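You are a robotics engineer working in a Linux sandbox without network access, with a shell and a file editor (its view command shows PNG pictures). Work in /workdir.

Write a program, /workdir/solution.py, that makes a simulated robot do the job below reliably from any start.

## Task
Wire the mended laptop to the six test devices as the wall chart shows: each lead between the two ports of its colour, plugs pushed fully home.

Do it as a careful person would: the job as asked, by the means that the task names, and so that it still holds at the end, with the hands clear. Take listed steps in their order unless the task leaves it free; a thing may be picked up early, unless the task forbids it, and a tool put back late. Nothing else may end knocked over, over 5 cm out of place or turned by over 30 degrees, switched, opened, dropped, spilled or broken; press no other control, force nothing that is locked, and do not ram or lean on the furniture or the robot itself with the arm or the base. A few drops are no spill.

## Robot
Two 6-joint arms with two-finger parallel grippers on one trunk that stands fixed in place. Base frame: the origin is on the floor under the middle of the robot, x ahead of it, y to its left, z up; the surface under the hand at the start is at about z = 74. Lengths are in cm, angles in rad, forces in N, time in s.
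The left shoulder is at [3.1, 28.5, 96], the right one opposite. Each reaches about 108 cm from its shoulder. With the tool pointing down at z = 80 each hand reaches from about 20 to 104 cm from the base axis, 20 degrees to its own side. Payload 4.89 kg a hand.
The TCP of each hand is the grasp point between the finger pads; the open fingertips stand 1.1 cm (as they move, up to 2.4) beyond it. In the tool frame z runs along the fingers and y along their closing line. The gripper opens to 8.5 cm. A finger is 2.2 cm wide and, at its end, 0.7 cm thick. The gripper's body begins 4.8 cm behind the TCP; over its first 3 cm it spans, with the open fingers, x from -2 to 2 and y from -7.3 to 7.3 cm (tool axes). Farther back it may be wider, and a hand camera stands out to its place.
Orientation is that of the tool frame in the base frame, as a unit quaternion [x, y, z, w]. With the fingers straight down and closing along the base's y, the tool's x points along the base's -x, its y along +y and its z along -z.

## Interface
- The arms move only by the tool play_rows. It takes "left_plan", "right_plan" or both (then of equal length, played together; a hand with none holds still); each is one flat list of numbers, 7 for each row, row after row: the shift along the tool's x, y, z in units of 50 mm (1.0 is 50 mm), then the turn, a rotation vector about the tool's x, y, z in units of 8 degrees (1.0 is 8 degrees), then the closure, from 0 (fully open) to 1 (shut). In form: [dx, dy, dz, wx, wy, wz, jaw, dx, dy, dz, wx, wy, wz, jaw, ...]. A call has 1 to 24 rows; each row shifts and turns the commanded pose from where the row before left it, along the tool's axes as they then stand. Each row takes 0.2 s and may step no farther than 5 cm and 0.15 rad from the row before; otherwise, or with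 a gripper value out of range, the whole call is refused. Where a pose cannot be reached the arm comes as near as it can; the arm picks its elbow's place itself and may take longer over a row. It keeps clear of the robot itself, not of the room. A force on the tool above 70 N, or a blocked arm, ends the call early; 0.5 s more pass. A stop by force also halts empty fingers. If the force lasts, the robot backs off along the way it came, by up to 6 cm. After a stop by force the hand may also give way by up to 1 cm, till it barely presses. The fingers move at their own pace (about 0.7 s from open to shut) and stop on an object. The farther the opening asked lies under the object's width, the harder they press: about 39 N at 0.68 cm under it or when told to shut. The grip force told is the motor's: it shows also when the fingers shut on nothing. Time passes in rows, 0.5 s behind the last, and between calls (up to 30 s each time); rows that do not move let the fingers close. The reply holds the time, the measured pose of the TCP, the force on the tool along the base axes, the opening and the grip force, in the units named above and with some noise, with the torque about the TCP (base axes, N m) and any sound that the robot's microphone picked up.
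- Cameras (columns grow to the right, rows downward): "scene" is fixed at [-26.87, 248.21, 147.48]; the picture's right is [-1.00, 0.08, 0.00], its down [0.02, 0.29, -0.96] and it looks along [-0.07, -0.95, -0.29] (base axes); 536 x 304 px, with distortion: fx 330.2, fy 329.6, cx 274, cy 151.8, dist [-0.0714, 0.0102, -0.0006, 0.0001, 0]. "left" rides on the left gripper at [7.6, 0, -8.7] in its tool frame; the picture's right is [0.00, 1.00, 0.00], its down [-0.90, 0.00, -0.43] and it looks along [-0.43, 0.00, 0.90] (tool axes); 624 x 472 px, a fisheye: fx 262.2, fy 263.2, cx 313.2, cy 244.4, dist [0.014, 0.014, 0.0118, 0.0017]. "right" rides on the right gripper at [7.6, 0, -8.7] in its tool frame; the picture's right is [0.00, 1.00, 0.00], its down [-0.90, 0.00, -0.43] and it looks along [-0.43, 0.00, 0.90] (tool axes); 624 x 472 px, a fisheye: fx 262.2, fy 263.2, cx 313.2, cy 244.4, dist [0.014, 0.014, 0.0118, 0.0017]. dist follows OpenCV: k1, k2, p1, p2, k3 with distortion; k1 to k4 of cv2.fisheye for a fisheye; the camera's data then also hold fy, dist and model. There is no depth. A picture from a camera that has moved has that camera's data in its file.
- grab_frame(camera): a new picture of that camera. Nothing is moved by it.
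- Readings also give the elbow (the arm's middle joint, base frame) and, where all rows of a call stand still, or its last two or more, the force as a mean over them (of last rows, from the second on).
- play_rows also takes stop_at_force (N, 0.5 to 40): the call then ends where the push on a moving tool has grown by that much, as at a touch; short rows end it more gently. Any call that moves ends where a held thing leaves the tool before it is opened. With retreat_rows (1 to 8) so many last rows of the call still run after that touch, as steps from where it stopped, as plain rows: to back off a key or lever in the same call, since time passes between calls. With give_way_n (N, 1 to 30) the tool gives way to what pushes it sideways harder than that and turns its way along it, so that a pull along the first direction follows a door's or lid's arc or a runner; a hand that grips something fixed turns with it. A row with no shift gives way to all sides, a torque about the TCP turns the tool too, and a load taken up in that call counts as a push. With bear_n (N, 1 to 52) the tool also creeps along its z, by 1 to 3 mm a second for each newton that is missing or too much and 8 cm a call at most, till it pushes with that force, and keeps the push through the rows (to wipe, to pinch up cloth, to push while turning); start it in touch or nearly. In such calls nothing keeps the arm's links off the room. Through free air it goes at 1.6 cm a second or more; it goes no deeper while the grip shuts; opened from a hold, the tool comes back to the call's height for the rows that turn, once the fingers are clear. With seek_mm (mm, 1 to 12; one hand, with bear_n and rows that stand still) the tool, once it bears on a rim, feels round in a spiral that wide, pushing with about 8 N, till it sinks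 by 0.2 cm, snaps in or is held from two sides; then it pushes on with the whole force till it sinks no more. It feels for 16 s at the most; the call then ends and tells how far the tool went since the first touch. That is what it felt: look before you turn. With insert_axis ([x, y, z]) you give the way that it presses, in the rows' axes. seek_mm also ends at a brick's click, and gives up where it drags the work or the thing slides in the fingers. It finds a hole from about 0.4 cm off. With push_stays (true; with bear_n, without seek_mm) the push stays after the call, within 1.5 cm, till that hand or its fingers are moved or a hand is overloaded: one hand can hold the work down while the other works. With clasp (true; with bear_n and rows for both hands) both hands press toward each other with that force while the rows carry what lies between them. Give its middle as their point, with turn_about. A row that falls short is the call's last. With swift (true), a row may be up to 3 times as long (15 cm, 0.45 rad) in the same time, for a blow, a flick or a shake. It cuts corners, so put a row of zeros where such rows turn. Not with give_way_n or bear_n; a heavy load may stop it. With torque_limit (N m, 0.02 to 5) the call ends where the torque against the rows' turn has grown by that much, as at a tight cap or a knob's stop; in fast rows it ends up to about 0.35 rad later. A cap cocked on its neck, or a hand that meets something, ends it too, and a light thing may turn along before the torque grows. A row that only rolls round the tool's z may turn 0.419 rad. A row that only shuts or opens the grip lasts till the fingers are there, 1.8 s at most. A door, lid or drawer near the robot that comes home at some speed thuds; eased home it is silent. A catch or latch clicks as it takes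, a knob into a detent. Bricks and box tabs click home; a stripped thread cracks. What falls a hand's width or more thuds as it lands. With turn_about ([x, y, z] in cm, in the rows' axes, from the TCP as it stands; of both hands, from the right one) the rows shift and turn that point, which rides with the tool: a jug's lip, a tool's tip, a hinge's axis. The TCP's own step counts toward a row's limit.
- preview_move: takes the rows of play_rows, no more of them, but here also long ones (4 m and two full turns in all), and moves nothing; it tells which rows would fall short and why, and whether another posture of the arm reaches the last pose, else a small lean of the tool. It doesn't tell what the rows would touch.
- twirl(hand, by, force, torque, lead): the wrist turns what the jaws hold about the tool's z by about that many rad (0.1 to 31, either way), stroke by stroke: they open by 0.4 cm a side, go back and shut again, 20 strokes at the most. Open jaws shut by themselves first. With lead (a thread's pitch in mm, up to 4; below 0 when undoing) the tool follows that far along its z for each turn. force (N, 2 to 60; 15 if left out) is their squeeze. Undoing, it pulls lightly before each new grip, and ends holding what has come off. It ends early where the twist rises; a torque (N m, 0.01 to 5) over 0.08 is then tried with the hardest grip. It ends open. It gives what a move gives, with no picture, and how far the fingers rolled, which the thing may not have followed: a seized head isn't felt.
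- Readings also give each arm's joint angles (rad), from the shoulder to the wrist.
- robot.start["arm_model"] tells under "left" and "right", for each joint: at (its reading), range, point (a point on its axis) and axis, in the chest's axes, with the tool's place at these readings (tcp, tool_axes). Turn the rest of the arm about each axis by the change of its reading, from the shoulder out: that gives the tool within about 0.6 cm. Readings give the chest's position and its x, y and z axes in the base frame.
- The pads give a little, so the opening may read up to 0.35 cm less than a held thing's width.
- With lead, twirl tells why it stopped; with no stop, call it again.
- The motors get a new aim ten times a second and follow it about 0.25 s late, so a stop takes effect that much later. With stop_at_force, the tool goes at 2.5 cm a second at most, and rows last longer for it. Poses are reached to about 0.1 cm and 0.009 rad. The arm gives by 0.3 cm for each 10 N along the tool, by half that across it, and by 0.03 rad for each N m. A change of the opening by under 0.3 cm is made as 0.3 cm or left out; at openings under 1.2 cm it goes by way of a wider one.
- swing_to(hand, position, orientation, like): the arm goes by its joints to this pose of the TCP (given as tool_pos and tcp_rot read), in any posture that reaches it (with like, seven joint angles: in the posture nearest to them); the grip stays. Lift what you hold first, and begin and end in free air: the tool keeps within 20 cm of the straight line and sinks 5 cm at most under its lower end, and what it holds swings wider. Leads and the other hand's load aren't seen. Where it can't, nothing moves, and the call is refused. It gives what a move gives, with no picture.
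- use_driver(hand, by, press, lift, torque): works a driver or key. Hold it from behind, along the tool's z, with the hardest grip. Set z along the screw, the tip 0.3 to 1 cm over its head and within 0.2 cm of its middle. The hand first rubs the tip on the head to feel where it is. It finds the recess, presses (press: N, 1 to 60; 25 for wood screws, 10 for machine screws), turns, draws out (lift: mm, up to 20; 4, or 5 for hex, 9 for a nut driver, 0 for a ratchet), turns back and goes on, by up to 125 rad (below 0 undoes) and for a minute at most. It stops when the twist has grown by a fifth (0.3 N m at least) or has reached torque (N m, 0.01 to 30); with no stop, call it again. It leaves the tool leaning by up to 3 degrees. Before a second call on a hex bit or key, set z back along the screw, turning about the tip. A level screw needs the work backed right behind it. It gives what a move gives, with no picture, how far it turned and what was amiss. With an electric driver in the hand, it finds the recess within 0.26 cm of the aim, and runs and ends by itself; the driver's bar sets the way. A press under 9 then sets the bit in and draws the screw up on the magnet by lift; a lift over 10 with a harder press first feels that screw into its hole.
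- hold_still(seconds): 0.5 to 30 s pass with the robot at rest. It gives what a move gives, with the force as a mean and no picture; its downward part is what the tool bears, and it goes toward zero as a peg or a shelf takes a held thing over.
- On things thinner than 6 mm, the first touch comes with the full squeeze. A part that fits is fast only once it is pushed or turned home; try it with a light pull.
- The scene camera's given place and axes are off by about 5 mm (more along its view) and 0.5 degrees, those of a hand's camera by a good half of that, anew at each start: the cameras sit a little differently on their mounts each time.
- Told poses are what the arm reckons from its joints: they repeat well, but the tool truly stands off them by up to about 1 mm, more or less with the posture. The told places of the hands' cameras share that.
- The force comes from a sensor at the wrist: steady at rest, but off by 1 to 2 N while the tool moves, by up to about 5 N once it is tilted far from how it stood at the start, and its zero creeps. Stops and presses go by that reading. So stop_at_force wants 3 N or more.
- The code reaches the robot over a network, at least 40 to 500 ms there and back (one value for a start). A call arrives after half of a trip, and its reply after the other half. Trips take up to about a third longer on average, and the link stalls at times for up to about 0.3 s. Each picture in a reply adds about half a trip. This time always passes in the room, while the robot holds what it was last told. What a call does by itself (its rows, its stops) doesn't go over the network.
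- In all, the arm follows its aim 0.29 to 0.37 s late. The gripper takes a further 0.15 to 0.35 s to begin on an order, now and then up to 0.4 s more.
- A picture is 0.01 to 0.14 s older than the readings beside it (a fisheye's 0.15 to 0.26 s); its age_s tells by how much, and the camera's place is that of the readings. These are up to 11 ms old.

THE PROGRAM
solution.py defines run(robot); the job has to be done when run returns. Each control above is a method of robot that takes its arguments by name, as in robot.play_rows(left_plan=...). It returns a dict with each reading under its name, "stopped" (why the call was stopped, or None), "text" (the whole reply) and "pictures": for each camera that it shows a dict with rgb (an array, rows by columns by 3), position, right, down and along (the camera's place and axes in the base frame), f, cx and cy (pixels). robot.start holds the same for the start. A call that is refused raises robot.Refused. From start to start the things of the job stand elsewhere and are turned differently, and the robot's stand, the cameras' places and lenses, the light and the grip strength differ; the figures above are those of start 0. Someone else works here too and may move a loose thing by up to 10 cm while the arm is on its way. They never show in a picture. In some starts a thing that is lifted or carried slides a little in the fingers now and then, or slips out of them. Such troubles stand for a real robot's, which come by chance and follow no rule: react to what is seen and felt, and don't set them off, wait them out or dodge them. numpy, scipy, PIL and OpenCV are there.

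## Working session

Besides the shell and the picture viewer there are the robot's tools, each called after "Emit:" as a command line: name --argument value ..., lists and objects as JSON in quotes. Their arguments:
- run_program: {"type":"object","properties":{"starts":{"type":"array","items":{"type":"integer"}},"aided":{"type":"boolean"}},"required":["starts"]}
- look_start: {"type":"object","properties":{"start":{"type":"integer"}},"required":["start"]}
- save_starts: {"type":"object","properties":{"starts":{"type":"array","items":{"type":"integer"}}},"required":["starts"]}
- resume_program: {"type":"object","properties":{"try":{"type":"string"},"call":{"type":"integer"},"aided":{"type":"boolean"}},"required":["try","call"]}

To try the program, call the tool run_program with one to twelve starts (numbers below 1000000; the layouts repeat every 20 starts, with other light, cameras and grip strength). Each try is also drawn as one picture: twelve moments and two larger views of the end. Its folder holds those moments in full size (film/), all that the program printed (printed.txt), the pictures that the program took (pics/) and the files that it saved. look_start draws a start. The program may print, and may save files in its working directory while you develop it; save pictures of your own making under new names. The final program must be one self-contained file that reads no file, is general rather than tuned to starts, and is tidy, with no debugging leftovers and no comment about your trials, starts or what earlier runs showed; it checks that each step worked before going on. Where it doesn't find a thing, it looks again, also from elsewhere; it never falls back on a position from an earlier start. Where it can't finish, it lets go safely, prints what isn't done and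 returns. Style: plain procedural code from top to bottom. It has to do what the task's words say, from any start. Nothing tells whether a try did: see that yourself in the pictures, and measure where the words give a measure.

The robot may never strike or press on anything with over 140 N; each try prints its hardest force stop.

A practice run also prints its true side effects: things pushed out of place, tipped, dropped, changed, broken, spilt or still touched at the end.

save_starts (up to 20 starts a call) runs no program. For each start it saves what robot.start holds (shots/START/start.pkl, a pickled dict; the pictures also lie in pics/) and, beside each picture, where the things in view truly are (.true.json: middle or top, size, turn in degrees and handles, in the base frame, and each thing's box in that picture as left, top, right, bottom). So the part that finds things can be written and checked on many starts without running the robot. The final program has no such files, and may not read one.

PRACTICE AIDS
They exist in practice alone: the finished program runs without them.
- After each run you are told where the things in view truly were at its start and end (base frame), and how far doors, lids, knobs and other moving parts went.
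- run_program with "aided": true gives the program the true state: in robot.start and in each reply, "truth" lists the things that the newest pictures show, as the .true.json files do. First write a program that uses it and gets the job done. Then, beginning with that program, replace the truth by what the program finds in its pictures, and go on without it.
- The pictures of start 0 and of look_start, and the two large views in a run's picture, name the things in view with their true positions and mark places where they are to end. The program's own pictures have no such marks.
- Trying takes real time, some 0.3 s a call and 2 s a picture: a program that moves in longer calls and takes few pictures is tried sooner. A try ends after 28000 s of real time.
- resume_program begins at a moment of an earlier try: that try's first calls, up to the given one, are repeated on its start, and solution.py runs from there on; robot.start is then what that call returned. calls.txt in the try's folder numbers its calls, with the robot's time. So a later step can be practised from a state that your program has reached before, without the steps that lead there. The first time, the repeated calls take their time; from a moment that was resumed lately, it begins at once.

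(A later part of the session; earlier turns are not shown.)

View /workdir/runs/014_start3/film.png

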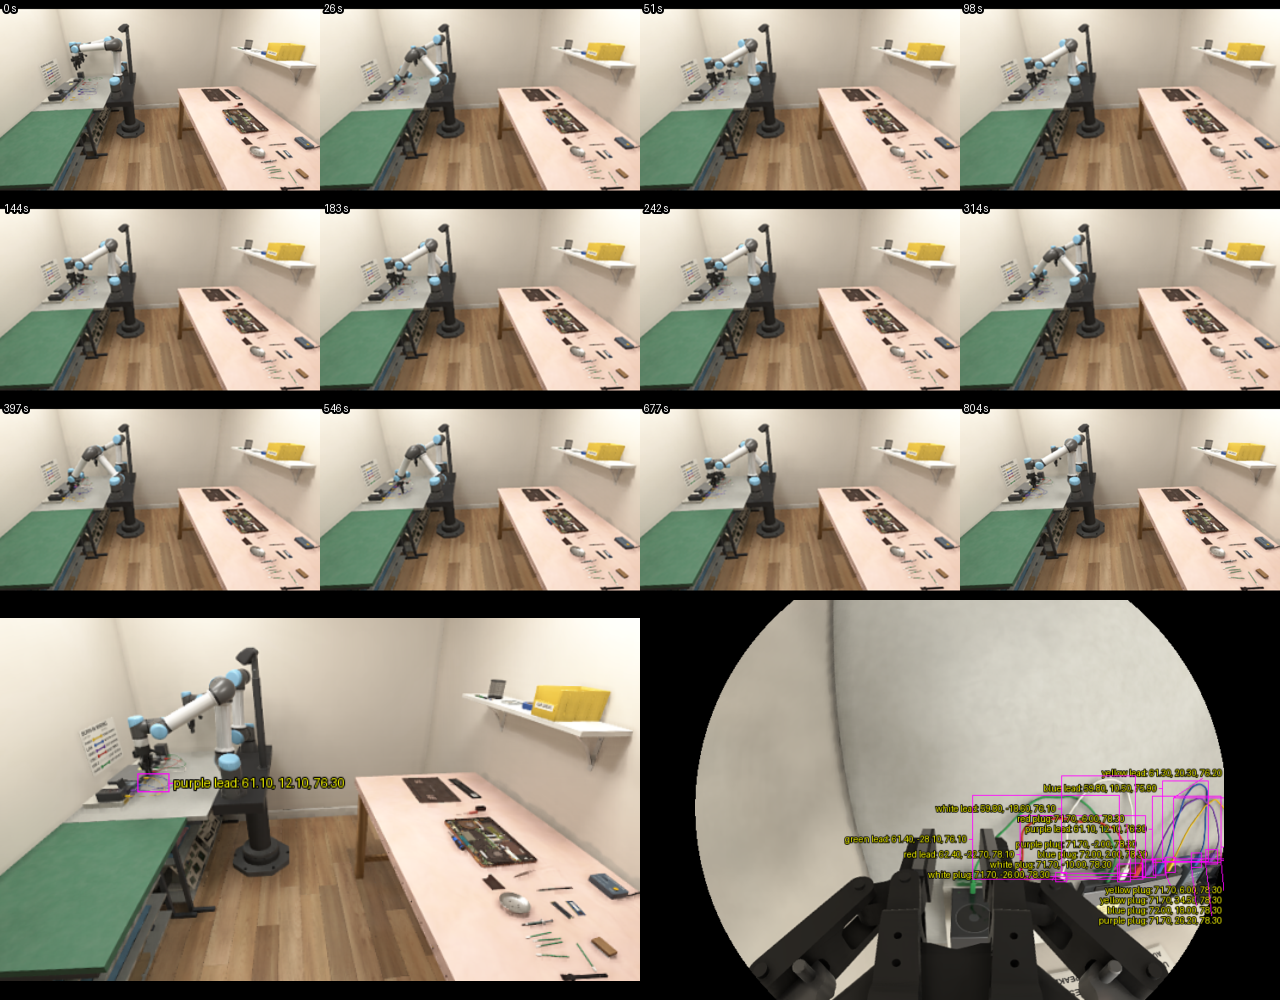

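```bash
cd /workdir && awk '/#7[0-9] /,/#101 /' runs/014_start4/log.txt | cut -c1-210 | head -70; echo ......; awk '/#34[0-9] /,/#360 /' runs/014_start4/log.txt | cut -c1-200 | head -50
```

```text
  #70 t=135.0 r n=24 {'stop_at_force': 22} p=[ 71.16 -39.22  80.42] F=[-1.9  0.5 -0.8] T=[-0.16  0.03 -0.04] gap=1.68 stopped in row 24 (right hand): FORCE
     HEARD ['heard: snap'] 'snap'
   pressed 22 short -0.16 [-0.07 -0.05] 3
  #71 t=137.1 r n=8 {'stop_at_force': 16} p=[ 71.16 -39.22  80.41] F=[-1.   0.  -1.5] T=[-0.12  0.04 -0.04] gap=1.68 stopped in row 7 (right hand): FORCE
   pressed 16 short -0.16 [-0.08 -0.06] 3
< push_home True
< seat_plug True
  #72 t=138.6 r n=2  p=[ 71.25 -39.18  80.52] F=[-0.5  0.   0.3] T=[-0.01 -0.05  0.  ] gap=2.59 
  #73 t=140.4 r n=5  p=[ 70.57 -39.19  88.44] F=[ 0.1 -0.6 -0.1] T=[0.08 0.04 0.02] gap=2.59 
  #74 t=142.8 r n=7  p=[ 71.52 -23.93  98.34] F=[-1.1  0.  -0.1] T=[ 0.02 -0.18 -0.04] gap=2.59 
  #75 pic right
  efforts red[-10 -16]>-2:57 white[-10  -9]>-22:16 green[ -9 -31]>-10:460
  #76 t=145.0 r n=5  p=[ 67.96 -18.2   88.36] F=[-0.8  0.1  0.3] T=[-0.02 -0.13 -0.02] gap=2.59 
  #77 pic right
< look_closely plug(white,[ 63.55 -18.28],14,fit=0.92,free=True,under=,to=-22.0)
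> grip_plug [right, plug(white,[ 63.55 -18.28],14,fit=0.92,free=True,under=,to=-22.0)]
  #78 t=147.8 r n=8  p=[ 62.81 -18.54  78.41] F=[0.9 0.3 0.1] T=[-0.06  0.15  0.02] gap=2.59 
  #79 t=149.2 r n=3 {'stop_at_force': 5} p=[ 62.81 -18.43  77.05] F=[0.5 0.2 0.6] T=[-0.05  0.11  0.01] gap=2.59 
  #80 t=151.4 r n=9 {'stop_at_force': 3.5} p=[ 62.82 -18.44  76.56] F=[0.4 0.8 0.8] T=[-0.11  0.11  0.02] gap=2.59 stopped in row 8 (right hand): FORCE
< come_down 0.02
  #81 t=153.0 r n=2  p=[ 62.82 -18.42  76.6 ] F=[0.6 0.6 2.1] T=[0.   0.13 0.01] gap=1.68 
< grip_plug held(white,tip=[-2.65  0.    2.68],up=0.00,pitch=0.0)
  #82 t=162.9 r n=14 {'stop_at_force': 8} p=[ 68.34 -30.95  80.34] F=[-0.6  0.2  0.2] T=[-0.06 -0.05  0.02] gap=1.68 
< carry True
> seat_plug [right, port(white,-22.0,[ 73.21 -30.94  78.37]), held(white,tip=[-2.65  0.    2.68],up=0.00,pitch=0.0)]
  #83 t=164.1 r n=2  p=[ 68.8  -30.96  80.46] F=[-1.2  0.4  0.5] T=[-0.08 -0.13  0.  ] gap=1.68 
  #84 t=165.2 r n=2  p=[ 69.23 -31.01  80.44] F=[-0.2 -0.4  0.9] T=[0.02 0.04 0.  ] gap=1.68 
  #85 t=166.4 r n=2  p=[ 69.65 -30.92  80.45] F=[-0.7 -0.4 -0.4] T=[ 0.05 -0.08  0.03] gap=1.68 
  #86 pic right
< see_held held(white,tip=[-2.66  0.    2.68],up=0.00,pitch=-0.0)
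   start [-0.4   0.03  0.01]
  #87 t=170.1 r n=23 {'stop_at_force': 22} p=[ 70.13 -30.85  80.48] F=[-1.4  0.2  0.3] T=[0.   0.   0.01] gap=1.68 stopped in row 13 (right hand): FORCE
   pressed 22 short 0.84 [0.12 0.01] 3
< push_home False
  #88 t=171.9 r n=5  p=[ 68.33 -30.89  80.41] F=[ 0.8 -0.1 -0.1] T=[0.03 0.13 0.02] gap=1.68 
  #89 t=173.1 r n=2  p=[ 68.89 -30.98  80.5 ] F=[ 0.7  0.1 -0.1] T=[-0.04  0.13  0.  ] gap=1.68 
  #90 t=174.2 r n=2  p=[ 69.23 -30.9   80.4 ] F=[ 0.1 -0.3 -0.2] T=[0.05 0.06 0.01] gap=1.68 
  #91 t=175.4 r n=2  p=[ 69.66 -30.96  80.39] F=[-0.2  0.2 -0.1] T=[-0.05  0.    0.01] gap=1.68 
  #92 pic right
< see_held held(white,tip=[-2.65  0.    2.68],up=-0.00,pitch=0.1)
   start [-0.39 -0.01 -0.03]
  #93 t=181.0 r n=23 {'stop_at_force': 22} p=[ 71.03 -31.    80.39] F=[-2.2 -1.   0.1] T=[ 0.02  0.01 -0.02] gap=1.68 stopped in row 22 (right hand): FORCE
     HEARD ['heard: snap'] 'snap'
   pressed 22 short -0.06 [-0.07 -0.07] 4
  #94 t=183.0 r n=8 {'stop_at_force': 16} p=[ 71.03 -31.    80.38] F=[-1.4 -0.8 -1.2] T=[0.08 0.06 0.  ] gap=1.68 stopped in row 7 (right hand): FORCE
   pressed 16 short -0.06 [-0.06 -0.07] 4
< push_home True
< seat_plug True
  #95 t=184.6 r n=2  p=[ 71.02 -31.02  80.48] F=[-0.4 -0.1  0.8] T=[0.01 0.   0.01] gap=2.59 
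  #96 t=186.3 r n=5  p=[ 70.41 -31.    88.39] F=[ 0.5 -0.2  0. ] T=[ 0.02  0.08 -0.01] gap=2.59 
  #97 t=188.2 r n=5  p=[ 71.62 -23.94  98.37] F=[-0.9 -0.3  0.7] T=[ 0.04 -0.17 -0.04] gap=2.59 
  #98 pic right
  efforts red[-10 -16]>-2:57 green[ -9 -31]>-10:420
  #99 t=190.4 r n=5  p=[ 67.86 -24.88  88.32] F=[-1.3  0.3  0.1] T=[-0.02 -0.2  -0.03] gap=2.59 
  #100 pic right
< look_closely plug(red,[ 63.61 -24.84],21,fit=0.85,free=True,under=,to=-2.0)
> grip_plug [right, plug(red,[ 63.61 -24.84],21,fit=0.85,free=True,under=,to=-2.0)]
  #101 t=193.2 r n=8  p=[ 62.94 -25.13  78.39] F=[1.  0.5 0.7] T=[-0.1   0.16  0.01] gap=2.59 
......
  #340 t=702.6 r n=2  p=[ 70.91 -14.97  80.46] F=[-0.4 -3.   0.9] T=[-0.1   0.06 -0.04] gap=1.73 
  #341 t=705.6 r n=12 {'stop_at_force': 26} p=[ 70.95 -14.97  80.49] F=[-3.4 -1.6  1.2] T=[0.   0.13 0.  ] gap=1.68 stopped in row 12 (right hand): FORCE
   repress moved [0.04 0.   0.03] standoff 0.0
  #342 t=707.6 r n=2  p=[ 70.95 -14.97  80.49] F=[-0.1  0.   0.3] T=[-0.02  0.03 -0.01] gap=2.59 
  #343 t=709.4 r n=5  p=[ 70.37 -14.94  88.44] F=[ 0.2 -0.9 -1.3] T=[0.11 0.01 0.  ] gap=2.59 
< press_again True
  #344 t=710.7 r n=3  p=[ 69.96 -15.02  91.45] F=[-0.4 -0.3 -1.3] T=[ 0.06 -0.04 -0.03] gap=2.59 
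  #345 pic right
< standoffs [-0.19, -0.07, -0.10]
  #346 t=714.0 r n=10  p=[ 49.96 -44.97  98.06] F=[-0.7  0.1 -0.3] T=[-0.01 -0.07 -0.02] gap=2.59 
< inspect_side None
> inspect_side [left]
  #347 t=716.8 l n=10  p=[70.03 21.25 91.47] F=[-0.2  0.7  1.1] T=[-0.11  0.02  0.01] gap=3.01 
  #348 pic left
< standoffs [-0.03, -0.05, 0.12]
> press_again [left, port(yellow,38.5,[73.17 29.49 78.32]), 0.00]
  #349 t=718.9 l n=5  p=[70.26 29.52 83.25] F=[-0.2  0.2  0.8] T=[-0.04  0.02  0.01] gap=2.0 
  #350 t=720.8 l n=6 {'stop_at_force': 5} p=[70.9  29.42 80.4 ] F=[-0.2  0.4  1.6] T=[-0.04  0.03  0.02] gap=2.0 
  #351 t=722.6 l n=2  p=[70.9  29.47 80.4 ] F=[-0.4  2.2  1.3] T=[-0.03  0.04  0.04] gap=1.12 
  #352 t=725.3 l n=12 {'stop_at_force': 26} p=[70.92 29.47 80.41] F=[-1.3  0.9  1.1] T=[-0.02  0.07  0.03] gap=1.09 stopped in row 10 (left hand): FORCE
   repress moved [0.02 0.   0.01] standoff 0.0
  #353 t=727.1 l n=2  p=[70.91 29.47 80.4 ] F=[-0.1  0.1  0.8] T=[-0.04  0.06  0.01] gap=2.0 
  #354 t=728.9 l n=5  p=[70.3  29.48 88.33] F=[0.2 0.  0. ] T=[0.   0.04 0.  ] gap=2.0 
< press_again True
> press_again [left, port(purple,30.2,[73.15 21.19 78.32]), 0.00]
  #355 t=730.7 l n=5  p=[70.28 21.17 83.29] F=[0.1 0.  1. ] T=[-0.01  0.08  0.01] gap=3.01 
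  #356 t=732.6 l n=6 {'stop_at_force': 5} p=[70.94 21.25 80.38] F=[0.1 0.3 0.7] T=[-0.05  0.07  0.01] gap=3.01 
  #357 t=734.2 l n=2  p=[70.91 21.17 80.41] F=[ 0.2 -2.   1.2] T=[-0.16  0.11 -0.04] gap=2.08 
  #358 t=737.0 l n=12 {'stop_at_force': 26} p=[70.95 21.15 80.44] F=[-4.  -0.8  3.4] T=[-0.03  0.21  0.03] gap=2.08 stopped in row 11 (left hand): FORCE
  #359 t=738.0 l n=1  p=[70.93 21.15 80.42] F=[ 1.2 -3.5  1.1] T=[-0.07  0.18  0.02] gap=2.08 
   repress moved [ 0.02 -0.02  0.01] standoff 0.0
  #360 t=739.5 l n=2  p=[70.93 21.26 80.42] F=[0.3 0.3 0.6] T=[-0.08  0.07  0.01] gap=3.01 
```

```bash
cd /workdir && awk '/#25[5-9] /,/#274 /' runs/014_start4/log.txt | cut -c1-190 | head -50; echo ......; awk '/#361 /,/#369 /' runs/014_start4/log.txt | cut -c1-190; grep -h "pressed 16" runs/01[24]_start*/log.txt | awk '{print $4}' | sort -n | tr '\n' ' '
```

```text
  #255 t=525.6 l n=5  p=[62.77  4.97 88.35] F=[-0.4  0.  -0.3] T=[-0.01 -0.06  0.  ] gap=3.68 
  #256 pic left
< look_closely plug(blue,[58.52  5.02],-3,fit=0.85,free=True,under={'purple'},to=22.0)
> grip_plug [left, plug(blue,[58.52  5.02],-3,fit=0.85,free=True,under={'purple'},to=22.0)]
  #257 t=528.1 l n=7  p=[57.74  5.07 78.36] F=[-0.3  0.2  1.1] T=[-0.04 -0.01 -0.01] gap=2.37 
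  #258 t=529.5 l n=3 {'stop_at_force': 5} p=[57.66  5.07 77.11] F=[-0.4  0.   0.9] T=[-0.01 -0.03  0.04] gap=2.37 
  #259 t=532.1 l n=10 {'stop_at_force': 3.5} p=[57.78  5.07 76.56] F=[-0.1  0.2  1.3] T=[-0.01 -0.01  0.02] gap=2.37 stopped in row 10 (left hand): FORCE
< come_down 0.02
  #260 t=533.7 l n=2  p=[57.77  5.07 76.6 ] F=[-0.4 -0.6  2.3] T=[ 0.04 -0.01  0.02] gap=1.47 
< grip_plug held(blue,tip=[-2.92  0.    2.59],up=0.00,pitch=0.0)
  #261 t=542.4 l n=12 {'stop_at_force': 8} p=[67.91 13.   80.14] F=[-0.2 -0.4  0.4] T=[-0.01  0.05  0.02] gap=1.47 
< carry True
> seat_plug [left, port(blue,22.0,[73.13 12.99 78.32]), held(blue,tip=[-2.92  0.    2.59],up=0.00,pitch=0.0)]
  #262 t=543.5 l n=2  p=[68.59 12.99 80.2 ] F=[-0.7  0.1  0.6] T=[-0.08 -0.02  0.  ] gap=1.47 
  #263 t=544.7 l n=2  p=[68.89 12.93 80.23] F=[-0.7 -0.3  1.2] T=[-0.03  0.    0.01] gap=1.47 
  #264 t=545.9 l n=2  p=[69.27 13.02 80.32] F=[-0.7 -0.1  0.8] T=[-0.07 -0.01 -0.03] gap=1.47 
  #265 pic left
< see_held held(blue,tip=[-2.82  0.    2.62],up=-0.02,pitch=1.6)
   start [-0.47  0.03  0.08]
  #266 t=551.1 l n=24 {'stop_at_force': 22} p=[70.8  13.   80.27] F=[-2.1 -0.4  0.3] T=[-0.01  0.05  0.02] gap=1.47 stopped in row 21 (left hand): FORCE
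   pressed 22 short 0.15 [0.01 0.01] 10
  #267 t=554.9 l n=15 {'stop_at_force': 32} p=[71.22 13.   80.26] F=[-31.5   2.6   4.2] T=[0.08 0.39 0.07] gap=1.47 
     HEARD ['heard: snap'] 'snap'
  #268 t=555.9 l n=1  p=[71.18 13.01 80.22] F=[-6.5 -1.2  0.5] T=[0.01 0.17 0.  ] gap=1.47 
   pressed 32 short -0.22 [ 0.01 -0.06] 11
  #269 t=558.2 l n=8 {'stop_at_force': 16} p=[71.2  13.   80.24] F=[-0.5 -1.1 -0.2] T=[0.03 0.06 0.04] gap=1.47 stopped in row 8 (left hand): FORCE
   pressed 16 short -0.23 [ 0.   -0.06] 11
< push_home True
< seat_plug True
  #270 t=559.5 l n=2  p=[71.23 13.04 80.29] F=[-1.2  0.3  0.3] T=[-0.07  0.   -0.02] gap=2.32 
  #271 t=561.3 l n=5  p=[70.54 13.06 88.16] F=[-0.9 -1.6 -0.9] T=[-0.07 -0.02 -0.01] gap=2.37 
  #272 t=563.0 l n=5  p=[71.64  5.99 98.44] F=[-1.2 -0.5 -0.5] T=[ 0.03 -0.19 -0.03] gap=2.4 
  #273 pic left
  efforts purple[-18  16]>2:425
  #274 t=565.4 l n=6  p=[59.71  6.72 88.34] F=[-0.5 -0.7 -0.1] T=[ 0.05 -0.09  0.01] gap=2.4 
......
  #361 t=741.3 l n=5  p=[70.2  21.24 88.35] F=[0.5 0.  0.9] T=[-0.01  0.11 -0.01] gap=3.01 
< press_again True
> press_again [left, port(blue,22.0,[73.13 12.99 78.32]), 0.12]
  #362 t=743.1 l n=5  p=[70.2  12.99 83.19] F=[0.3 0.1 1.4] T=[-0.03  0.1   0.  ] gap=2.4 
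  #363 t=745.0 l n=6 {'stop_at_force': 5} p=[70.81 12.96 80.19] F=[-0.5  0.   0.4] T=[-0.02 -0.06  0.  ] gap=2.4 
  #364 t=746.6 l n=2  p=[70.82 12.98 80.19] F=[-0.6  0.1  0.6] T=[-0.02 -0.06  0.  ] gap=1.52 
  #365 t=750.2 l n=13 {'stop_at_force': 26} p=[71.09 12.96 80.27] F=[-4.3 -0.3  1.8] T=[0.01 0.04 0.02] gap=1.47 stopped in row 13 (left hand): FORCE
   repress moved [ 0.27 -0.02  0.08] standoff 0.12
  #366 t=751.8 l n=2  p=[71.2  13.   80.26] F=[0.  0.2 1.4] T=[-0.07  0.05 -0.01] gap=2.4 
  #367 t=753.5 l n=5  p=[70.54 12.97 88.23] F=[0.1 0.  1.4] T=[-0.02  0.05 -0.01] gap=2.4 
< press_again True
  #368 t=755.1 l n=4  p=[70.   21.27 91.44] F=[ 0.  -0.3  0.2] T=[ 0.03  0.02 -0.01] gap=2.4 
  #369 pic left
-0.23 -0.21 -0.2 -0.19 -0.18 -0.17 -0.16 -0.16 -0.15 -0.15 -0.15 -0.13 -0.13 -0.12 -0.12 -0.12 -0.12 -0.12 -0.12 -0.11 -0.11 -0.11 -0.1 -0.1 -0.09 -0.09 -0.09 -0.09 -0.09 -0.08 -0.07 -0.06 -0.06 -0.05 -0.04 -0.04 -0.04 -0.04 -0.03 -0.02 -0.01 -0.01 -0.0 -0.0 0.01 0.02 0.03 0.04 
```

Emit:
run_program --starts '[6,7,9,10,11,13,15,17,18,19]'

```text
start 6: the program ran to its end; ended at 1108 s after 568 calls; force stops 0; side effects: none; picture: runs/015_start6/film.png
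truly, at the start (base frame, cm): yellow lead middle [60.4, 37.0, 74.3]; yellow plug middle [72.8, 33.2, 74.5], turned -93.0 degrees; yellow plug middle [73.1, 39.8, 74.5], turned -93.0 degrees; blue lead middle [60.9, 12.0, 74.3]; blue plug middle [73.4, 7.6, 74.6], turned -95.0 degrees; blue plug middle [74.0, 14.1, 74.6], turned -95.0 degrees; purple lead middle [56.7, 22.1, 74.3]; purple plug middle [69.1, 18.3, 74.5], turned -92.0 degrees; purple plug middle [69.4, 24.9, 74.5], turned -92.0 degrees; red lead middle [60.7, -17.9, 74.3]; red plug middle [73.0, -13.6, 74.5], turned -85.0 degrees; red plug middle [73.5, -20.1, 74.5], turned -85.0 degrees; white lead middle [54.8, -7.7, 74.3]; white plug middle [66.4, -1.9, 74.5], turned -78.0 degrees; white plug middle [67.8, -8.3, 74.5], turned -78.0 degrees; green lead middle [53.4, -35.0, 74.3]
truly, at the end (base frame, cm): yellow lead middle [69.7, 21.1, 77.1]; yellow plug middle [76.7, 11.0, 78.3], turned -90.0 degrees; yellow plug middle [76.7, 39.5, 78.3], turned -90.0 degrees; blue lead middle [65.2, 12.9, 75.7]; blue plug middle [77.0, 7.0, 78.3], turned -90.0 degrees; blue plug middle [77.0, 23.0, 78.3], turned -90.0 degrees; purple lead middle [64.2, 11.3, 75.3]; purple plug middle [76.7, 3.0, 78.3], turned -90.0 degrees; purple plug middle [67.6, 25.5, 74.5], turned 9.0 degrees; red lead middle [66.1, -15.1, 76.4]; red plug middle [76.7, -1.0, 78.3], turned -90.0 degrees; red plug middle [76.7, -29.2, 78.3], turned -90.0 degrees; white lead middle [64.7, -12.6, 75.9]; white plug middle [76.7, -5.0, 78.3], turned -90.0 degrees; white plug middle [76.7, -21.0, 78.3], turned -90.0 degrees; green lead middle [66.3, -23.3, 76.4]
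Not done: the purple lead is not home in its device.

start 7: the program ran to its end; ended at 960 s after 446 calls; force stops 0; side effects: none; picture: runs/015_start7/film.png
truly, at the start (base frame, cm): yellow lead middle [52.1, 35.8, 74.3]; yellow plug middle [61.0, 26.2, 74.5], turned -123.0 degrees; yellow plug middle [64.5, 31.8, 74.5], turned -123.0 degrees; blue lead middle [47.4, -1.1, 74.5]; blue plug middle [60.0, -2.2, 74.6], turned -81.0 degrees; blue plug middle [60.1, 3.9, 74.6], turned -77.0 degrees; purple lead middle [49.3, 14.6, 74.3]; purple plug middle [62.3, 13.7, 74.5], turned -80.0 degrees; purple plug middle [61.1, 20.2, 74.5], turned -80.0 degrees; red lead middle [51.7, -17.7, 74.3]; red plug middle [64.7, -19.1, 74.5], turned -112.0 degrees; red plug middle [62.3, -25.3, 74.5], turned -111.0 degrees; white lead middle [48.8, -9.2, 74.4]; white plug middle [63.3, -8.1, 74.5], turned -98.0 degrees; white plug middle [59.1, -14.5, 74.5], turned -94.0 degrees; green lead middle [49.9, -30.3, 74.3]
truly, at the end (base frame, cm): yellow lead middle [62.0, 18.2, 76.5]; yellow plug middle [71.7, 6.0, 78.3], turned -90.0 degrees; yellow plug middle [71.7, 34.5, 78.3], turned -90.0 degrees; blue lead middle [60.3, 9.3, 76.3]; blue plug middle [72.0, 2.0, 78.3], turned -90.0 degrees; blue plug middle [72.0, 18.0, 78.3], turned -90.0 degrees; purple lead middle [61.2, 12.1, 76.3]; purple plug middle [71.7, -2.0, 78.3], turned -90.0 degrees; purple plug middle [71.7, 26.2, 78.3], turned -90.0 degrees; red lead middle [61.2, -20.9, 76.4]; red plug middle [71.7, -6.0, 78.3], turned -90.0 degrees; red plug middle [71.7, -34.2, 78.3], turned -90.0 degrees; white lead middle [59.6, -17.5, 76.0]; white plug middle [71.7, -10.0, 78.3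], turned -90.0 degrees; white plug middle [71.7, -26.0, 78.3], turned -90.0 degrees; green lead middle [61.4, -27.7, 76.3]

start 9: the program ran to its end; ended at 697 s after 342 calls; force stops 0; side effects: none; picture: runs/015_start9/film.png
truly, at the start (base frame, cm): yellow lead middle [49.6, 28.6, 74.4]; yellow plug middle [62.5, 29.7, 74.5], turned -73.0 degrees; yellow plug middle [60.4, 35.9, 74.5], turned -69.0 degrees; blue lead middle [55.1, 6.3, 74.3]; blue plug middle [68.1, 3.7, 74.6], turned -87.0 degrees; blue plug middle [67.7, 10.3, 74.6], turned -87.0 degrees; purple lead middle [50.5, 18.7, 74.3]; purple plug middle [63.1, 15.4, 74.5], turned -91.0 degrees; purple plug middle [63.0, 21.8, 74.5], turned -84.0 degrees; red lead middle [56.7, -24.7, 74.3]; red plug middle [67.4, -19.6, 74.5], turned -82.0 degrees; red plug middle [70.4, -24.4, 74.5], turned -78.0 degrees; white lead middle [58.9, -11.6, 74.3]; white plug middle [71.1, -5.4, 74.5], turned -68.0 degrees; white plug middle [71.3, -12.9, 74.5], turned -81.0 degrees; green lead middle [54.5, -36.1, 74.3]
truly, at the end (base frame, cm): yellow lead middle [66.2, 25.2, 76.4]; yellow plug middle [76.7, 11.0, 78.3], turned -90.0 degrees; yellow plug middle [76.7, 39.5, 78.3], turned -90.0 degrees; blue lead middle [64.8, 14.5, 75.8]; blue plug middle [77.0, 7.0, 78.3], turned -90.0 degrees; blue plug middle [77.0, 23.0, 78.3], turned -90.0 degrees; purple lead middle [66.1, 17.1, 76.4]; purple plug middle [76.7, 3.0, 78.3], turned -90.0 degrees; purple plug middle [76.7, 31.2, 78.3], turned -90.0 degrees; red lead middle [66.2, -15.0, 76.4]; red plug middle [76.7, -1.0, 78.3], turned -90.0 degrees; red plug middle [76.7, -29.1, 78.3], turned -90.0 degrees; white lead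 middle [64.7, -12.7, 75.9]; white plug middle [76.7, -5.0, 78.3], turned -90.0 degrees; white plug middle [76.7, -21.0, 78.3], turned -90.0 degrees; green lead middle [66.3, -23.2, 76.4]

start 10: the program ran to its end; ended at 793 s after 392 calls; force stops 0; side effects: none; picture: runs/015_start10/film.png
truly, at the start (base frame, cm): yellow lead middle [56.8, 39.2, 74.3]; yellow plug middle [64.9, 29.0, 74.5], turned -127.0 degrees; yellow plug middle [68.8, 34.2, 74.5], turned -127.0 degrees; blue lead middle [54.9, -3.4, 74.4]; blue plug middle [67.3, -1.0, 74.6], turned -64.0 degrees; blue plug middle [65.4, 5.5, 74.6], turned -67.0 degrees; purple lead middle [56.6, 15.6, 74.3]; purple plug middle [68.5, 10.3, 74.5], turned -100.0 degrees; purple plug middle [69.6, 16.8, 74.5], turned -100.0 degrees; red lead middle [59.2, -18.0, 74.3]; red plug middle [72.0, -19.9, 74.5], turned -113.0 degrees; red plug middle [69.5, -26.0, 74.5], turned -114.0 degrees; white lead middle [55.4, -11.7, 74.5]; white plug middle [68.8, -8.4, 74.5], turned -85.0 degrees; white plug middle [67.3, -14.4, 74.5], turned -89.0 degrees; green lead middle [56.1, -35.3, 74.3]
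truly, at the end (base frame, cm): yellow lead middle [66.3, 20.3, 76.1]; yellow plug middle [76.7, 6.0, 78.3], turned -90.0 degrees; yellow plug middle [76.7, 34.5, 78.3], turned -90.0 degrees; blue lead middle [68.0, 4.2, 76.9]; blue plug middle [77.0, 2.0, 78.3], turned -90.0 degrees; blue plug middle [77.0, 18.0, 78.3], turned -90.0 degrees; purple lead middle [66.2, 12.0, 76.0]; purple plug middle [76.7, -2.0, 78.3], turned -90.0 degrees; purple plug middle [76.7, 26.2, 78.3], turned -90.0 degrees; red lead middle [66.2, -20.2, 76.3]; red plug middle [76.7, -6.0, 78.3], turned -90.0 degrees; red plug middle [76.7, -34.2, 78.3], turned -90.0 degrees; white lead middle [65.7, -14.7, 75.9]; white plug middle [76.7, -10.0, 78.3], turned -90.0 degrees; white plug middle [76.7, -26.0, 78.3], turned -90.0 degrees; green lead middle [67.1, -26.2, 76.5]

start 11: the program ran to its end; ended at 1154 s after 626 calls; force stops 0; side effects: none; picture: runs/015_start11/film.png
truly, at the start (base frame, cm): yellow lead middle [55.0, 30.1, 74.3]; yellow plug middle [67.9, 31.7, 74.5], turned -68.0 degrees; yellow plug middle [65.4, 37.9, 74.5], turned -68.0 degrees; blue lead middle [54.4, 4.7, 74.3]; blue plug middle [65.7, -2.0, 74.6], turned -106.0 degrees; blue plug middle [67.6, 4.4, 74.6], turned -106.0 degrees; purple lead middle [48.9, 11.4, 74.4]; purple plug middle [61.5, 13.2, 74.6], turned -64.0 degrees; purple plug middle [59.4, 19.6, 74.5], turned -65.0 degrees; red lead middle [45.5, -21.3, 74.3]; red plug middle [58.2, -18.1, 74.5], turned -91.0 degrees; red plug middle [58.1, -24.7, 74.5], turned -91.0 degrees; white lead middle [55.3, -12.9, 74.3]; white plug middle [67.6, -10.1, 74.5], turned -85.0 degrees; white plug middle [68.2, -16.7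, 74.5], turned -85.0 degrees; green lead middle [52.7, -31.4, 74.3]
truly, at the end (base frame, cm): yellow lead middle [61.3, 20.3, 76.3]; yellow plug middle [71.7, 6.0, 78.3], turned -90.0 degrees; yellow plug middle [71.7, 34.5, 78.3], turned -90.0 degrees; blue lead middle [59.7, 9.7, 75.9]; blue plug middle [72.0, 2.0, 78.3], turned -90.0 degrees; blue plug middle [72.0, 18.0, 78.3], turned -90.0 degrees; purple lead middle [61.2, 12.2, 76.2]; purple plug middle [71.7, -2.0, 78.3], turned -90.0 degrees; purple plug middle [71.7, 26.2, 78.3], turned -90.0 degrees; red lead middle [61.2, -20.1, 76.2]; red plug middle [71.7, -6.0, 78.3], turned -90.0 degrees; red plug middle [71.7, -34.2, 78.3], turned -90.0 degrees; white lead middle [59.7, -16.9, 76.1]; white plug middle [71.7, -10.0, 78.3], turned -90.0 degrees; white plug middle [71.7, -26.0, 78.3], turned -90.0 degrees; green lead middle [57.2, -38.4, 75.1]
Not done: the green lead is not home in the laptop.

start 13: the program ran to its end; ended at 1091 s after 567 calls; force stops 1, the hardest at 90 N; side effects: none; picture: runs/015_start13/film.png
truly, at the start (base frame, cm): yellow lead middle [52.5, 36.0, 74.3]; yellow plug middle [62.9, 28.1, 74.5], turned -113.0 degrees; yellow plug middle [65.4, 34.2, 74.5], turned -113.0 degrees; blue lead middle [53.5, 3.0, 74.6]; blue plug middle [67.2, 5.5, 74.7], turned -73.0 degrees; blue plug middle [62.9, 11.6, 74.6], turned -62.0 degrees; purple lead middle [53.4, 19.1, 74.3]; purple plug middle [66.2, 17.1, 74.5], turned -84.0 degrees; purple plug middle [65.6, 23.7, 74.5], turned -84.0 degrees; red lead middle [52.5, -18.1, 74.3]; red plug middle [65.1, -15.0, 74.5], turned -91.0 degrees; red plug middle [65.0, -21.6, 74.5], turned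 -91.0 degrees; white lead middle [53.7, 0.3, 74.3]; white plug middle [66.9, -0.2, 74.5], turned -111.0 degrees; white plug middle [64.5, -6.5, 74.5], turned -104.0 degrees; green lead middle [54.2, -35.3, 74.3]
truly, at the end (base frame, cm): yellow lead middle [61.3, 25.4, 76.4]; yellow plug middle [71.7, 11.0, 78.3], turned -90.0 degrees; yellow plug middle [71.7, 39.5, 78.3], turned -90.0 degrees; blue lead middle [62.0, 9.3, 76.7]; blue plug middle [72.0, 7.0, 78.3], turned -90.0 degrees; blue plug middle [72.0, 23.0, 78.3], turned -90.0 degrees; purple lead middle [62.8, 14.8, 77.0]; purple plug middle [71.7, 3.0, 78.3], turned -90.0 degrees; purple plug middle [71.7, 31.2, 78.3], turned -90.0 degrees; red lead middle [62.9, -17.8, 76.4]; red plug middle [71.7, -1.0, 78.3], turned -90.0 degrees; red plug middle [71.7, -29.2, 78.3], turned -90.0 degrees; white lead middle [64.4, -15.3, 76.1]; white plug middle [71.7, -21.0, 78.3], turned 90.0 degrees; white plug middle [71.7, -5.0, 78.3], turned 90.0 degrees; green lead middle [61.7, -24.0, 76.1]

start 15: the program ran to its end; ended at 1165 s after 680 calls; force stops 0; side effects: none; picture: runs/015_start15/film.png
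truly, at the start (base frame, cm): yellow lead middle [58.1, 25.8, 74.3]; yellow plug middle [70.4, 21.5, 74.5], turned -94.0 degrees; yellow plug middle [70.9, 28.1, 74.5], turned -94.0 degrees; blue lead middle [56.1, 2.8, 74.3]; blue plug middle [65.4, -5.8, 74.6], turned -115.0 degrees; blue plug middle [68.5, -1.6, 74.6], turned -125.0 degrees; purple lead middle [57.8, 14.8, 74.3]; purple plug middle [70.2, 10.6, 74.5], turned -93.0 degrees; purple plug middle [70.5, 17.2, 74.5], turned -93.0 degrees; red lead middle [55.3, -31.3, 74.4]; red plug middle [66.1, -23.8, 74.5], turned -70.0 degrees; red plug middle [68.2, -30.1, 74.5], turned -73.0 degrees; white lead middle [59.2, -11.8, 74.3]; white plug middle [71.9, -9.5, 74.5], turned -90.0 degrees; white plug middle [71.5, -16.0, 74.5], turned -95.0 degrees; green lead middle [58.9, -40.9, 74.4]
truly, at the end (base frame, cm): yellow lead middle [66.2, 15.2, 76.4]; yellow plug middle [76.7, 1.0, 78.3], turned -90.0 degrees; yellow plug middle [76.7, 29.5, 78.3], turned -90.0 degrees; blue lead middle [64.8, 4.4, 75.8]; blue plug middle [77.0, -3.0, 78.3], turned -90.0 degrees; blue plug middle [77.0, 13.0, 78.3], turned -90.0 degrees; purple lead middle [66.1, 7.1, 76.3]; purple plug middle [76.7, -7.0, 78.3], turned -90.0 degrees; purple plug middle [76.7, 21.2, 78.3], turned -90.0 degrees; red lead middle [65.1, -30.6, 75.9]; red plug middle [76.7, -39.2, 78.3], turned 90.0 degrees; red plug middle [54.7, -33.4, 74.5], turned -58.0 degrees; white lead middle [65.0, -25.4, 76.4]; white plug middle [76.7, -15.0, 78.3], turned -90.0 degrees; white plug middle [76.7, -31.0, 78.3], turned -90.0 degrees; green lead middle [66.3, -33.2, 76.5]
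Not done: the red lead is not home in the laptop.

start 17: the program ran to its end; ended at 1145 s after 616 calls; force stops 0; side effects: none; picture: runs/015_start17/film.png
truly, at the start (base frame, cm): yellow lead middle [50.0, 34.1, 74.3]; yellow plug middle [62.1, 29.4, 74.5], turned -97.0 degrees; yellow plug middle [62.9, 35.9, 74.5], turned -97.0 degrees; blue lead middle [55.4, 11.1, 74.4]; blue plug middle [66.8, 4.2, 74.6], turned -107.0 degrees; blue plug middle [68.4, 10.6, 74.6], turned -106.0 degrees; purple lead middle [56.8, 21.4, 74.4]; purple plug middle [69.4, 18.5, 74.5], turned -89.0 degrees; purple plug middle [69.2, 25.1, 74.5], turned -88.0 degrees; red lead middle [56.1, -23.8, 74.3]; red plug middle [65.4, -14.7, 74.5], turned -60.0 degrees; red plug middle [68.7, -20.4, 74.5], turned -60.0 degrees; white lead middle [55.8, -2.1, 74.3]; white plug middle [68.8, -1.7, 74.5], turned -103.0 degrees; white plug middle [67.4, -8.1, 74.5], turned -103.0 degrees; green lead middle [57.2, -36.5, 74.3]
truly, at the end (base frame, cm): yellow lead middle [67.3, 22.7, 76.4]; yellow plug middle [76.7, 11.0, 78.3], turned -90.0 degrees; yellow plug middle [76.7, 39.5, 78.3], turned -90.0 degrees; blue lead middle [65.1, 8.6, 75.1]; blue plug middle [77.0, 7.0, 78.3], turned -90.0 degrees; blue plug middle [74.0, 0.6, 74.6], turned -126.0 degrees; purple lead middle [66.5, 18.2, 76.1]; purple plug middle [76.7, 3.0, 78.3], turned -90.0 degrees; purple plug middle [76.7, 31.2, 78.3], turned -90.0 degrees; red lead middle [66.2, -15.2, 76.2]; red plug middle [76.7, -1.0, 78.3], turned -89.0 degrees; red plug middle [76.7, -29.2, 78.3], turned -90.0 degrees; white lead middle [64.7, -12.8, 75.9]; white plug middle [76.7, -5.0, 78.3],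 turned -90.0 degrees; white plug middle [76.7, -21.0, 78.3], turned -90.0 degrees; green lead middle [66.3, -23.3, 76.3]
Not done: the blue lead is not home in its device.

start 18: the program ran to its end; ended at 1101 s after 644 calls; force stops 0; side effects: none; picture: runs/015_start18/film.png
truly, at the start (base frame, cm): yellow lead middle [48.0, 20.9, 74.4]; yellow plug middle [60.5, 17.2, 74.5], turned -93.0 degrees; yellow plug middle [60.7, 24.0, 74.5], turned -91.0 degrees; blue lead middle [55.1, 1.0, 74.3]; blue plug middle [68.2, 0.0, 74.6], turned -80.0 degrees; blue plug middle [67.1, 6.5, 74.6], turned -80.0 degrees; purple lead middle [54.6, 14.7, 74.3]; purple plug middle [67.2, 11.4, 74.5], turned -90.0 degrees; purple plug middle [67.2, 18.1, 74.5], turned -94.0 degrees; red lead middle [43.7, -16.1, 74.4]; red plug middle [55.8, -10.5, 74.5], turned -80.0 degrees; red plug middle [56.6, -18.1, 74.5], turned -83.0 degrees; white lead middle [51.4, -9.2, 74.3]; white plug middle [64.8, -6.9, 74.5], turned -93.0 degrees; white plug middle [63.1, -13.5, 74.5], turned -92.0 degrees; green lead middle [52.8, -27.7, 74.3]
truly, at the end (base frame, cm): yellow lead middle [61.3, 20.3, 76.2]; yellow plug middle [71.7, 6.0, 78.3], turned -90.0 degrees; yellow plug middle [71.7, 34.5, 78.3], turned -90.0 degrees; blue lead middle [59.9, 8.6, 76.0]; blue plug middle [72.0, 2.0, 78.3], turned -90.0 degrees; blue plug middle [72.0, 18.0, 78.3], turned -90.0 degrees; purple lead middle [58.3, 7.6, 75.3]; purple plug middle [71.7, -2.0, 78.3], turned -90.0 degrees; purple plug middle [68.6, 18.6, 74.5], turned -72.0 degrees; red lead middle [61.2, -20.1, 76.2]; red plug middle [71.7, -6.0, 78.3], turned -90.0 degrees; red plug middle [71.7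, -34.2, 78.3], turned -90.0 degrees; white lead middle [63.5, -14.1, 76.4]; white plug middle [71.7, -10.0, 78.3], turned -90.0 degrees; white plug middle [71.7, -26.0, 78.3], turned -90.0 degrees; green lead middle [61.4, -28.3, 76.1]
Not done: the purple lead is not home in its device.

start 19: the program ran to its end; ended at 828 s after 435 calls; force stops 0; side effects: none; picture: runs/015_start19/film.png
truly, at the start (base frame, cm): yellow lead middle [57.4, 31.1, 74.4]; yellow plug middle [70.2, 28.7, 74.6], turned -86.0 degrees; yellow plug middle [69.8, 35.3, 74.5], turned -86.0 degrees; blue lead middle [59.6, 10.8, 74.3]; blue plug middle [71.0, 4.2, 74.6], turned -106.0 degrees; blue plug middle [72.8, 10.5, 74.6], turned -106.0 degrees; purple lead middle [60.4, 23.3, 74.4]; purple plug middle [70.7, 15.4, 74.5], turned -113.0 degrees; purple plug middle [73.3, 21.5, 74.5], turned -113.0 degrees; red lead middle [56.9, -18.6, 74.3]; red plug middle [69.6, -19.6, 74.5], turned -105.0 degrees; red plug middle [68.0, -25.9, 74.5], turned -110.0 degrees; white lead middle [54.6, -8.5, 74.4]; white plug middle [67.8, -6.8, 74.5], turned -94.0 degrees; white plug middle [66.4, -13.1, 74.5], turned -97.0 degrees; green lead middle [50.2, -37.4, 74.3]
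truly, at the end (base frame, cm): yellow lead middle [66.2, 20.0, 76.4]; yellow plug middle [76.7, 6.0, 78.3], turned -90.0 degrees; yellow plug middle [76.7, 34.5, 78.3], turned -90.0 degrees; blue lead middle [64.8, 9.7, 75.8]; blue plug middle [77.0, 2.0, 78.3], turned -90.0 degrees; blue plug middle [77.0, 18.0, 78.3], turned -90.0 degrees; purple lead middle [66.2, 12.3, 76.3]; purple plug middle [76.7, -2.0, 78.3], turned -90.0 degrees; purple plug middle [76.7, 26.2, 78.2], turned -90.0 degrees; red lead middle [66.2, -20.1, 76.2]; red plug middle [76.7, -6.0, 78.3], turned -90.0 degrees; red plug middle [76.7, -34.2, 78.3], turned -90.0 degrees; white lead middle [64.7, -17.8, 75.9]; white plug middle [76.7, -10.0, 78.3], turned -90.0 degrees; white plug middle [76.7, -26.0, 78.3], turned -90.0 degrees; green lead middle [66.3, -28.3, 76.3]
```

```bash
cd /workdir && python dev/story.py runs/015_start*
```

```text
015_start10 t=792.8 | whi>-6 | gre>-38 (-0.13,-2.4°#49) hard | whi>-22 | gre>-10 | yel>38 | blu>6 | pur>2 | yel>10 | pur>30 | red>-2 CARRY FALSE#187 PUT_DOWN#187 | red>-30 PULL#200 | red>-30 | red>-2 PULL#236 | red>-2 PULL#247 | red>-2@73° | blu>22@68° PULL#276 | blu>22 standoffs[-0.23, -0.16, -0.16]#346 **
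015_start11 t=1153.6 | whi>-6 | gre>-38 | red>-30 | whi>-22 | red>-2 | pur>30 | blu>6 | blu>22 | pur>2 | LOST#182 | LOST#186 | LOST#190 | LOST#194 | LOST#198 | LOST#202 | LOST#206 | LOST#210 | yel>38 | yel>10 PULL#234 | yel>10 standoffs[-0.11, 0.92, -0.06]#288 PRESS_AGAIN FALSE#288 standoffs[-0.06, 0.89, -0.07]#311 | LOST#362 | LOST#366 | LOST#370 | LOST#374 | LOST#378 | LOST#382 | LOST#386 | LOST#390 standoffs[-0.11, 0.87, -0.13]#422 PRESS_AGAIN FALSE#422 standoffs[-0.07, 0.96, -0.06]#445 | LOST#497 | LOST#501 | LOST#505 | LOST#509 | LOST#513 | LOST#517 | LOST#521 | LOST#525 standoffs[-0.13, 0.9, -0.15]#557 PRESS_AGAIN FALSE#557 standoffs[-0.13, 0.9, -0.13]#580 **Not done: the green lead is not home in the laptop.
015_start13 t=1091.2 | gre>-38 | gre>-10 | blu>6 | yel>38 | pur>30 | blu>22 | pur>2 | red>-30 | red>-2 | whi>-6 PULL#184 | whi>-6@-62° PULL#195 | whi>-6 PULL#206 | whi>-6@-64° PULL#217 | whi>-6@-67° PULL#228 | whi>-6@-66° PULL#239 | whi>-6 PULL#250 | whi>-6@-64° PULL#261 | yel>10 standoffs[-0.08, -0.04, 0.71]#295 PRESS_AGAIN FALSE#295 standoffs[-0.08, -0.02, 0.71]#318 standoffs[-0.1, -0.02, 0.66]#324 PRESS_AGAIN FALSE#324 standoffs[-0.09, -0.02, 0.62]#347 REPRESS0.21#350 REPRESS0.31#372 | whi>-6@-69° PULL#398 | whi>-6 PULL#409 | whi>-6 | whi>-22@93° CARRY FALSE#437 PUT_DOWN#437 | whi>-22@95° PULL#450 | whi>-22@108° **
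015_start15 t=1164.9 | gre>-38 hard | whi>-6 | whi>-22 PULL#58 | whi>-22 | gre>-10 | pur>30 | yel>38 | blu>6 | pur>2 | blu>22 | red>-30 PULL#198 | red>-30 PULL#209 | red>-30 JAM0.77#229 JAM0.85#235 JAM0.85#235 JAM0.84#246 | red>-2@-146° PULL#260 FIND_PINCH NONE#260 | red>-2@-147° PULL#264 FIND_PINCH NONE#264 | red>-2@-146° PULL#268 FIND_PINCH NONE#268 | red>-2@-146° PULL#272 FIND_PINCH NONE#272 | red>-2@-147° PULL#276 FIND_PINCH NONE#276 | red>-2@-147° PULL#280 FIND_PINCH NONE#280 | yel>10 PULL#287 | yel>10 standoffs[0.88, -0.02, -0.13]#340 PRESS_AGAIN FALSE#340 standoffs[0.92, -0.03, -0.11]#364 | red>-2@-147° PULL#414 FIND_PINCH NONE#414 | red>-2@-147° PULL#418 FIND_PINCH NONE#418 | red>-2@-147° PULL#422 FIND_PINCH NONE#422 | red>-2@-147° PULL#426 FIND_PINCH NONE#426 | red>-2@-147° PULL#430 FIND_PINCH NONE#430 | red>-2@-147° PULL#434 FIND_PINCH NONE#434 | red>-2@-147° PULL#438 FIND_PINCH NONE#438 | red>-2@-147° PULL#442 FIND_PINCH NONE#442 standoffs[0.94, -0.04, -0.08]#474 PRESS_AGAIN FALSE#474 standoffs[0.9, -0.05, -0.12]#498 | red>-2@-147° PULL#550 FIND_PINCH NONE#550 | red>-2@-147° PULL#554 FIND_PINCH NONE#554 | red>-2@-148° PULL#558 FIND_PINCH NONE#558 | red>-2@-147° PULL#562 FIND_PINCH NONE#562 | red>-2@-147° PULL#566 FIND_PINCH NONE#566 | red>-2@-147° PULL#570 FIND_PINCH NONE#570 | red>-2@-148° PULL#574 FIND_PINCH NONE#574 | red>-2@-147° PULL#578 FIND_PINCH NONE#578 standoffs[0.93, -0.14, -0.17]#609 PRESS_AGAIN FALSE#609 standoffs[0.92, -0.02, -0.05]#632 **Not done: the red lead is not home in the laptop.
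015_start17 t=1145.3 | gre>-38 | whi>-6 | red>-30 | whi>-22 | red>-2 | gre>-10 | yel>38 | yel>10 | pur>30 | blu>6 | pur>2 | blu>22 PULL#215 | blu>22 PULL#224 FIND_PINCH NONE#224 | blu>22 PULL#228 FIND_PINCH NONE#228 | blu>22 PULL#232 FIND_PINCH NONE#232 | blu>22 PULL#236 FIND_PINCH NONE#236 | blu>22 PULL#240 FIND_PINCH NONE#240 | blu>22 PULL#244 FIND_PINCH NONE#244 | blu>22 PULL#248 FIND_PINCH NONE#248 standoffs[-0.03, -0.04, 0.96]#303 PRESS_AGAIN FALSE#303 standoffs[-0.1, -0.04, 0.98]#327 | blu>22 PULL#355 FIND_PINCH NONE#355 | blu>22 PULL#359 FIND_PINCH NONE#359 | blu>22 PULL#363 FIND_PINCH NONE#363 | blu>22 PULL#367 FIND_PINCH NONE#367 | blu>22 PULL#371 FIND_PINCH NONE#371 | blu>22 PULL#375 FIND_PINCH NONE#375 | blu>22 PULL#379 FIND_PINCH NONE#379 | blu>22 PULL#383 FIND_PINCH NONE#383 standoffs[-0.12, -0.14, 0.96]#438 PRESS_AGAIN FALSE#438 standoffs[-0.08, -0.03, 0.95]#461 | blu>22 PULL#488 FIND_PINCH NONE#488 | blu>22 PULL#492 FIND_PINCH NONE#492 | blu>22 PULL#496 FIND_PINCH NONE#496 | blu>22 PULL#500 FIND_PINCH NONE#500 | blu>22 PULL#504 FIND_PINCH NONE#504 | blu>22 PULL#508 FIND_PINCH NONE#508 | blu>22 PULL#512 FIND_PINCH NONE#512 | blu>22 PULL#516 FIND_PINCH NONE#516 standoffs[-0.06, -0.06, 0.94]#570 PRESS_AGAIN FALSE#570 standoffs[-0.02, -0.03, 0.95]#593 **Not done: the blue lead is not home in its device.
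015_start18 t=1100.7 | gre>-38 | whi>-22 | gre>-10 | whi>-6 | red>-2 | yel>38 | red>-30 PULL#135 | red>-30 | blu>22 | blu>6 | pur>2 | yel>10 PULL#215 | yel>10@-61° | pur>30 PULL#243 | pur>30 PULL#252 FIND_PINCH NONE#252 | pur>30 PULL#256 FIND_PINCH NONE#256 | pur>30 PULL#260 FIND_PINCH NONE#260 | pur>30 PULL#264 FIND_PINCH NONE#264 | pur>30 PULL#268 FIND_PINCH NONE#268 | pur>30 PULL#272 FIND_PINCH NONE#272 | pur>30 PULL#276 FIND_PINCH NONE#276 REPRESS0.17#303 standoffs[-0.04, 1.01, -0.11]#330 PRESS_AGAIN FALSE#330 standoffs[0.0, 1.01, -0.03]#354 | pur>30 PULL#381 FIND_PINCH NONE#381 | pur>30 PULL#385 FIND_PINCH NONE#385 | pur>30 PULL#389 FIND_PINCH NONE#389 | pur>30 PULL#393 FIND_PINCH NONE#393 | pur>30 PULL#397 FIND_PINCH NONE#397 | pur>30 PULL#401 FIND_PINCH NONE#401 | pur>30 PULL#405 FIND_PINCH NONE#405 | pur>30 PULL#409 FIND_PINCH NONE#409 standoffs[-0.05, 1.05, -0.08]#463 PRESS_AGAIN FALSE#463 standoffs[-0.0, 1.03, -0.04]#486 | pur>30 PULL#513 FIND_PINCH NONE#513 | pur>30 PULL#519 FIND_PINCH NONE#519 | pur>30 PULL#523 FIND_PINCH NONE#523 | pur>30 PULL#527 FIND_PINCH NONE#527 | pur>30 PULL#531 FIND_PINCH NONE#531 | pur>30 PULL#535 FIND_PINCH NONE#535 | pur>30 PULL#539 FIND_PINCH NONE#539 | pur>30 PULL#543 FIND_PINCH NONE#543 standoffs[-0.06, 0.99, -0.15]#598 PRESS_AGAIN FALSE#598 standoffs[0.01, 1.04, -0.05]#621 **Not done: the purple lead is not home in its device.
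015_start19 t=827.8 | whi>-6 | gre>-38 | red>-30 | whi>-22 | red>-2 | gre>-10 hard | blu>6 | blu>22 | pur>30 PULL#167 | pur>30 | pur>2 PULL#195 | pur>2 PULL#206 | pur>2 PULL#217 | pur>2 | yel>38 | yel>10 PULL#264 | yel>10 PULL#275 | yel>10 PULL#286 | yel>10 PULL#297 | yel>10 PULL#308 | yel>10 PULL#319 | yel>10 REPRESS0.18#392 **
015_start6 t=1107.6 | gre>-38 | whi>-6 | red>-2 | red>-30 | whi>-22 | gre>-10 | blu>6 | yel>38 | blu>22 | yel>10 | pur>2 | pur>30 PULL#214 | LOST#225 standoffs[-0.02, 0.94, -0.07]#291 PRESS_AGAIN FALSE#291 standoffs[-0.11, 0.92, -0.08]#314 standoffs[-0.12, 0.88, -0.14]#406 PRESS_AGAIN FALSE#406 standoffs[-0.06, 0.94, -0.11]#429 standoffs[-0.07, 0.92, -0.11]#520 PRESS_AGAIN FALSE#520 standoffs[-0.1, 0.9, -0.13]#544 **Not done: the purple lead is not home in its device.
015_start7 t=960.2 | whi>-6 | gre>-38 | gre>-10 | yel>38 | yel>10 | pur>30 | blu>6 | blu>22 | pur>2 CARRY FALSE#162 PUT_DOWN#162 | red>-30 | red>-2 PULL#195 | whi>-22 PULL#206 | whi>-22 PULL#219 | whi>-22@-69° PULL#230 | whi>-22@-77° PULL#241 | whi>-22@-75° | red>-2 PULL#269 | red>-2@95° | pur>2 PULL#298 | pur>2 PULL#309 | pur>2@-62° PULL#320 | pur>2@-69° PULL#331 | pur>2@-87° **
015_start9 t=696.9 | whi>-6 | gre>-38 | gre>-10 | whi>-22 | red>-30 | blu>6 | yel>38 hard | pur>2 | pur>30 | blu>22 | yel>10 hard | red>-2 PULL#221 | red>-2@70° **
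```

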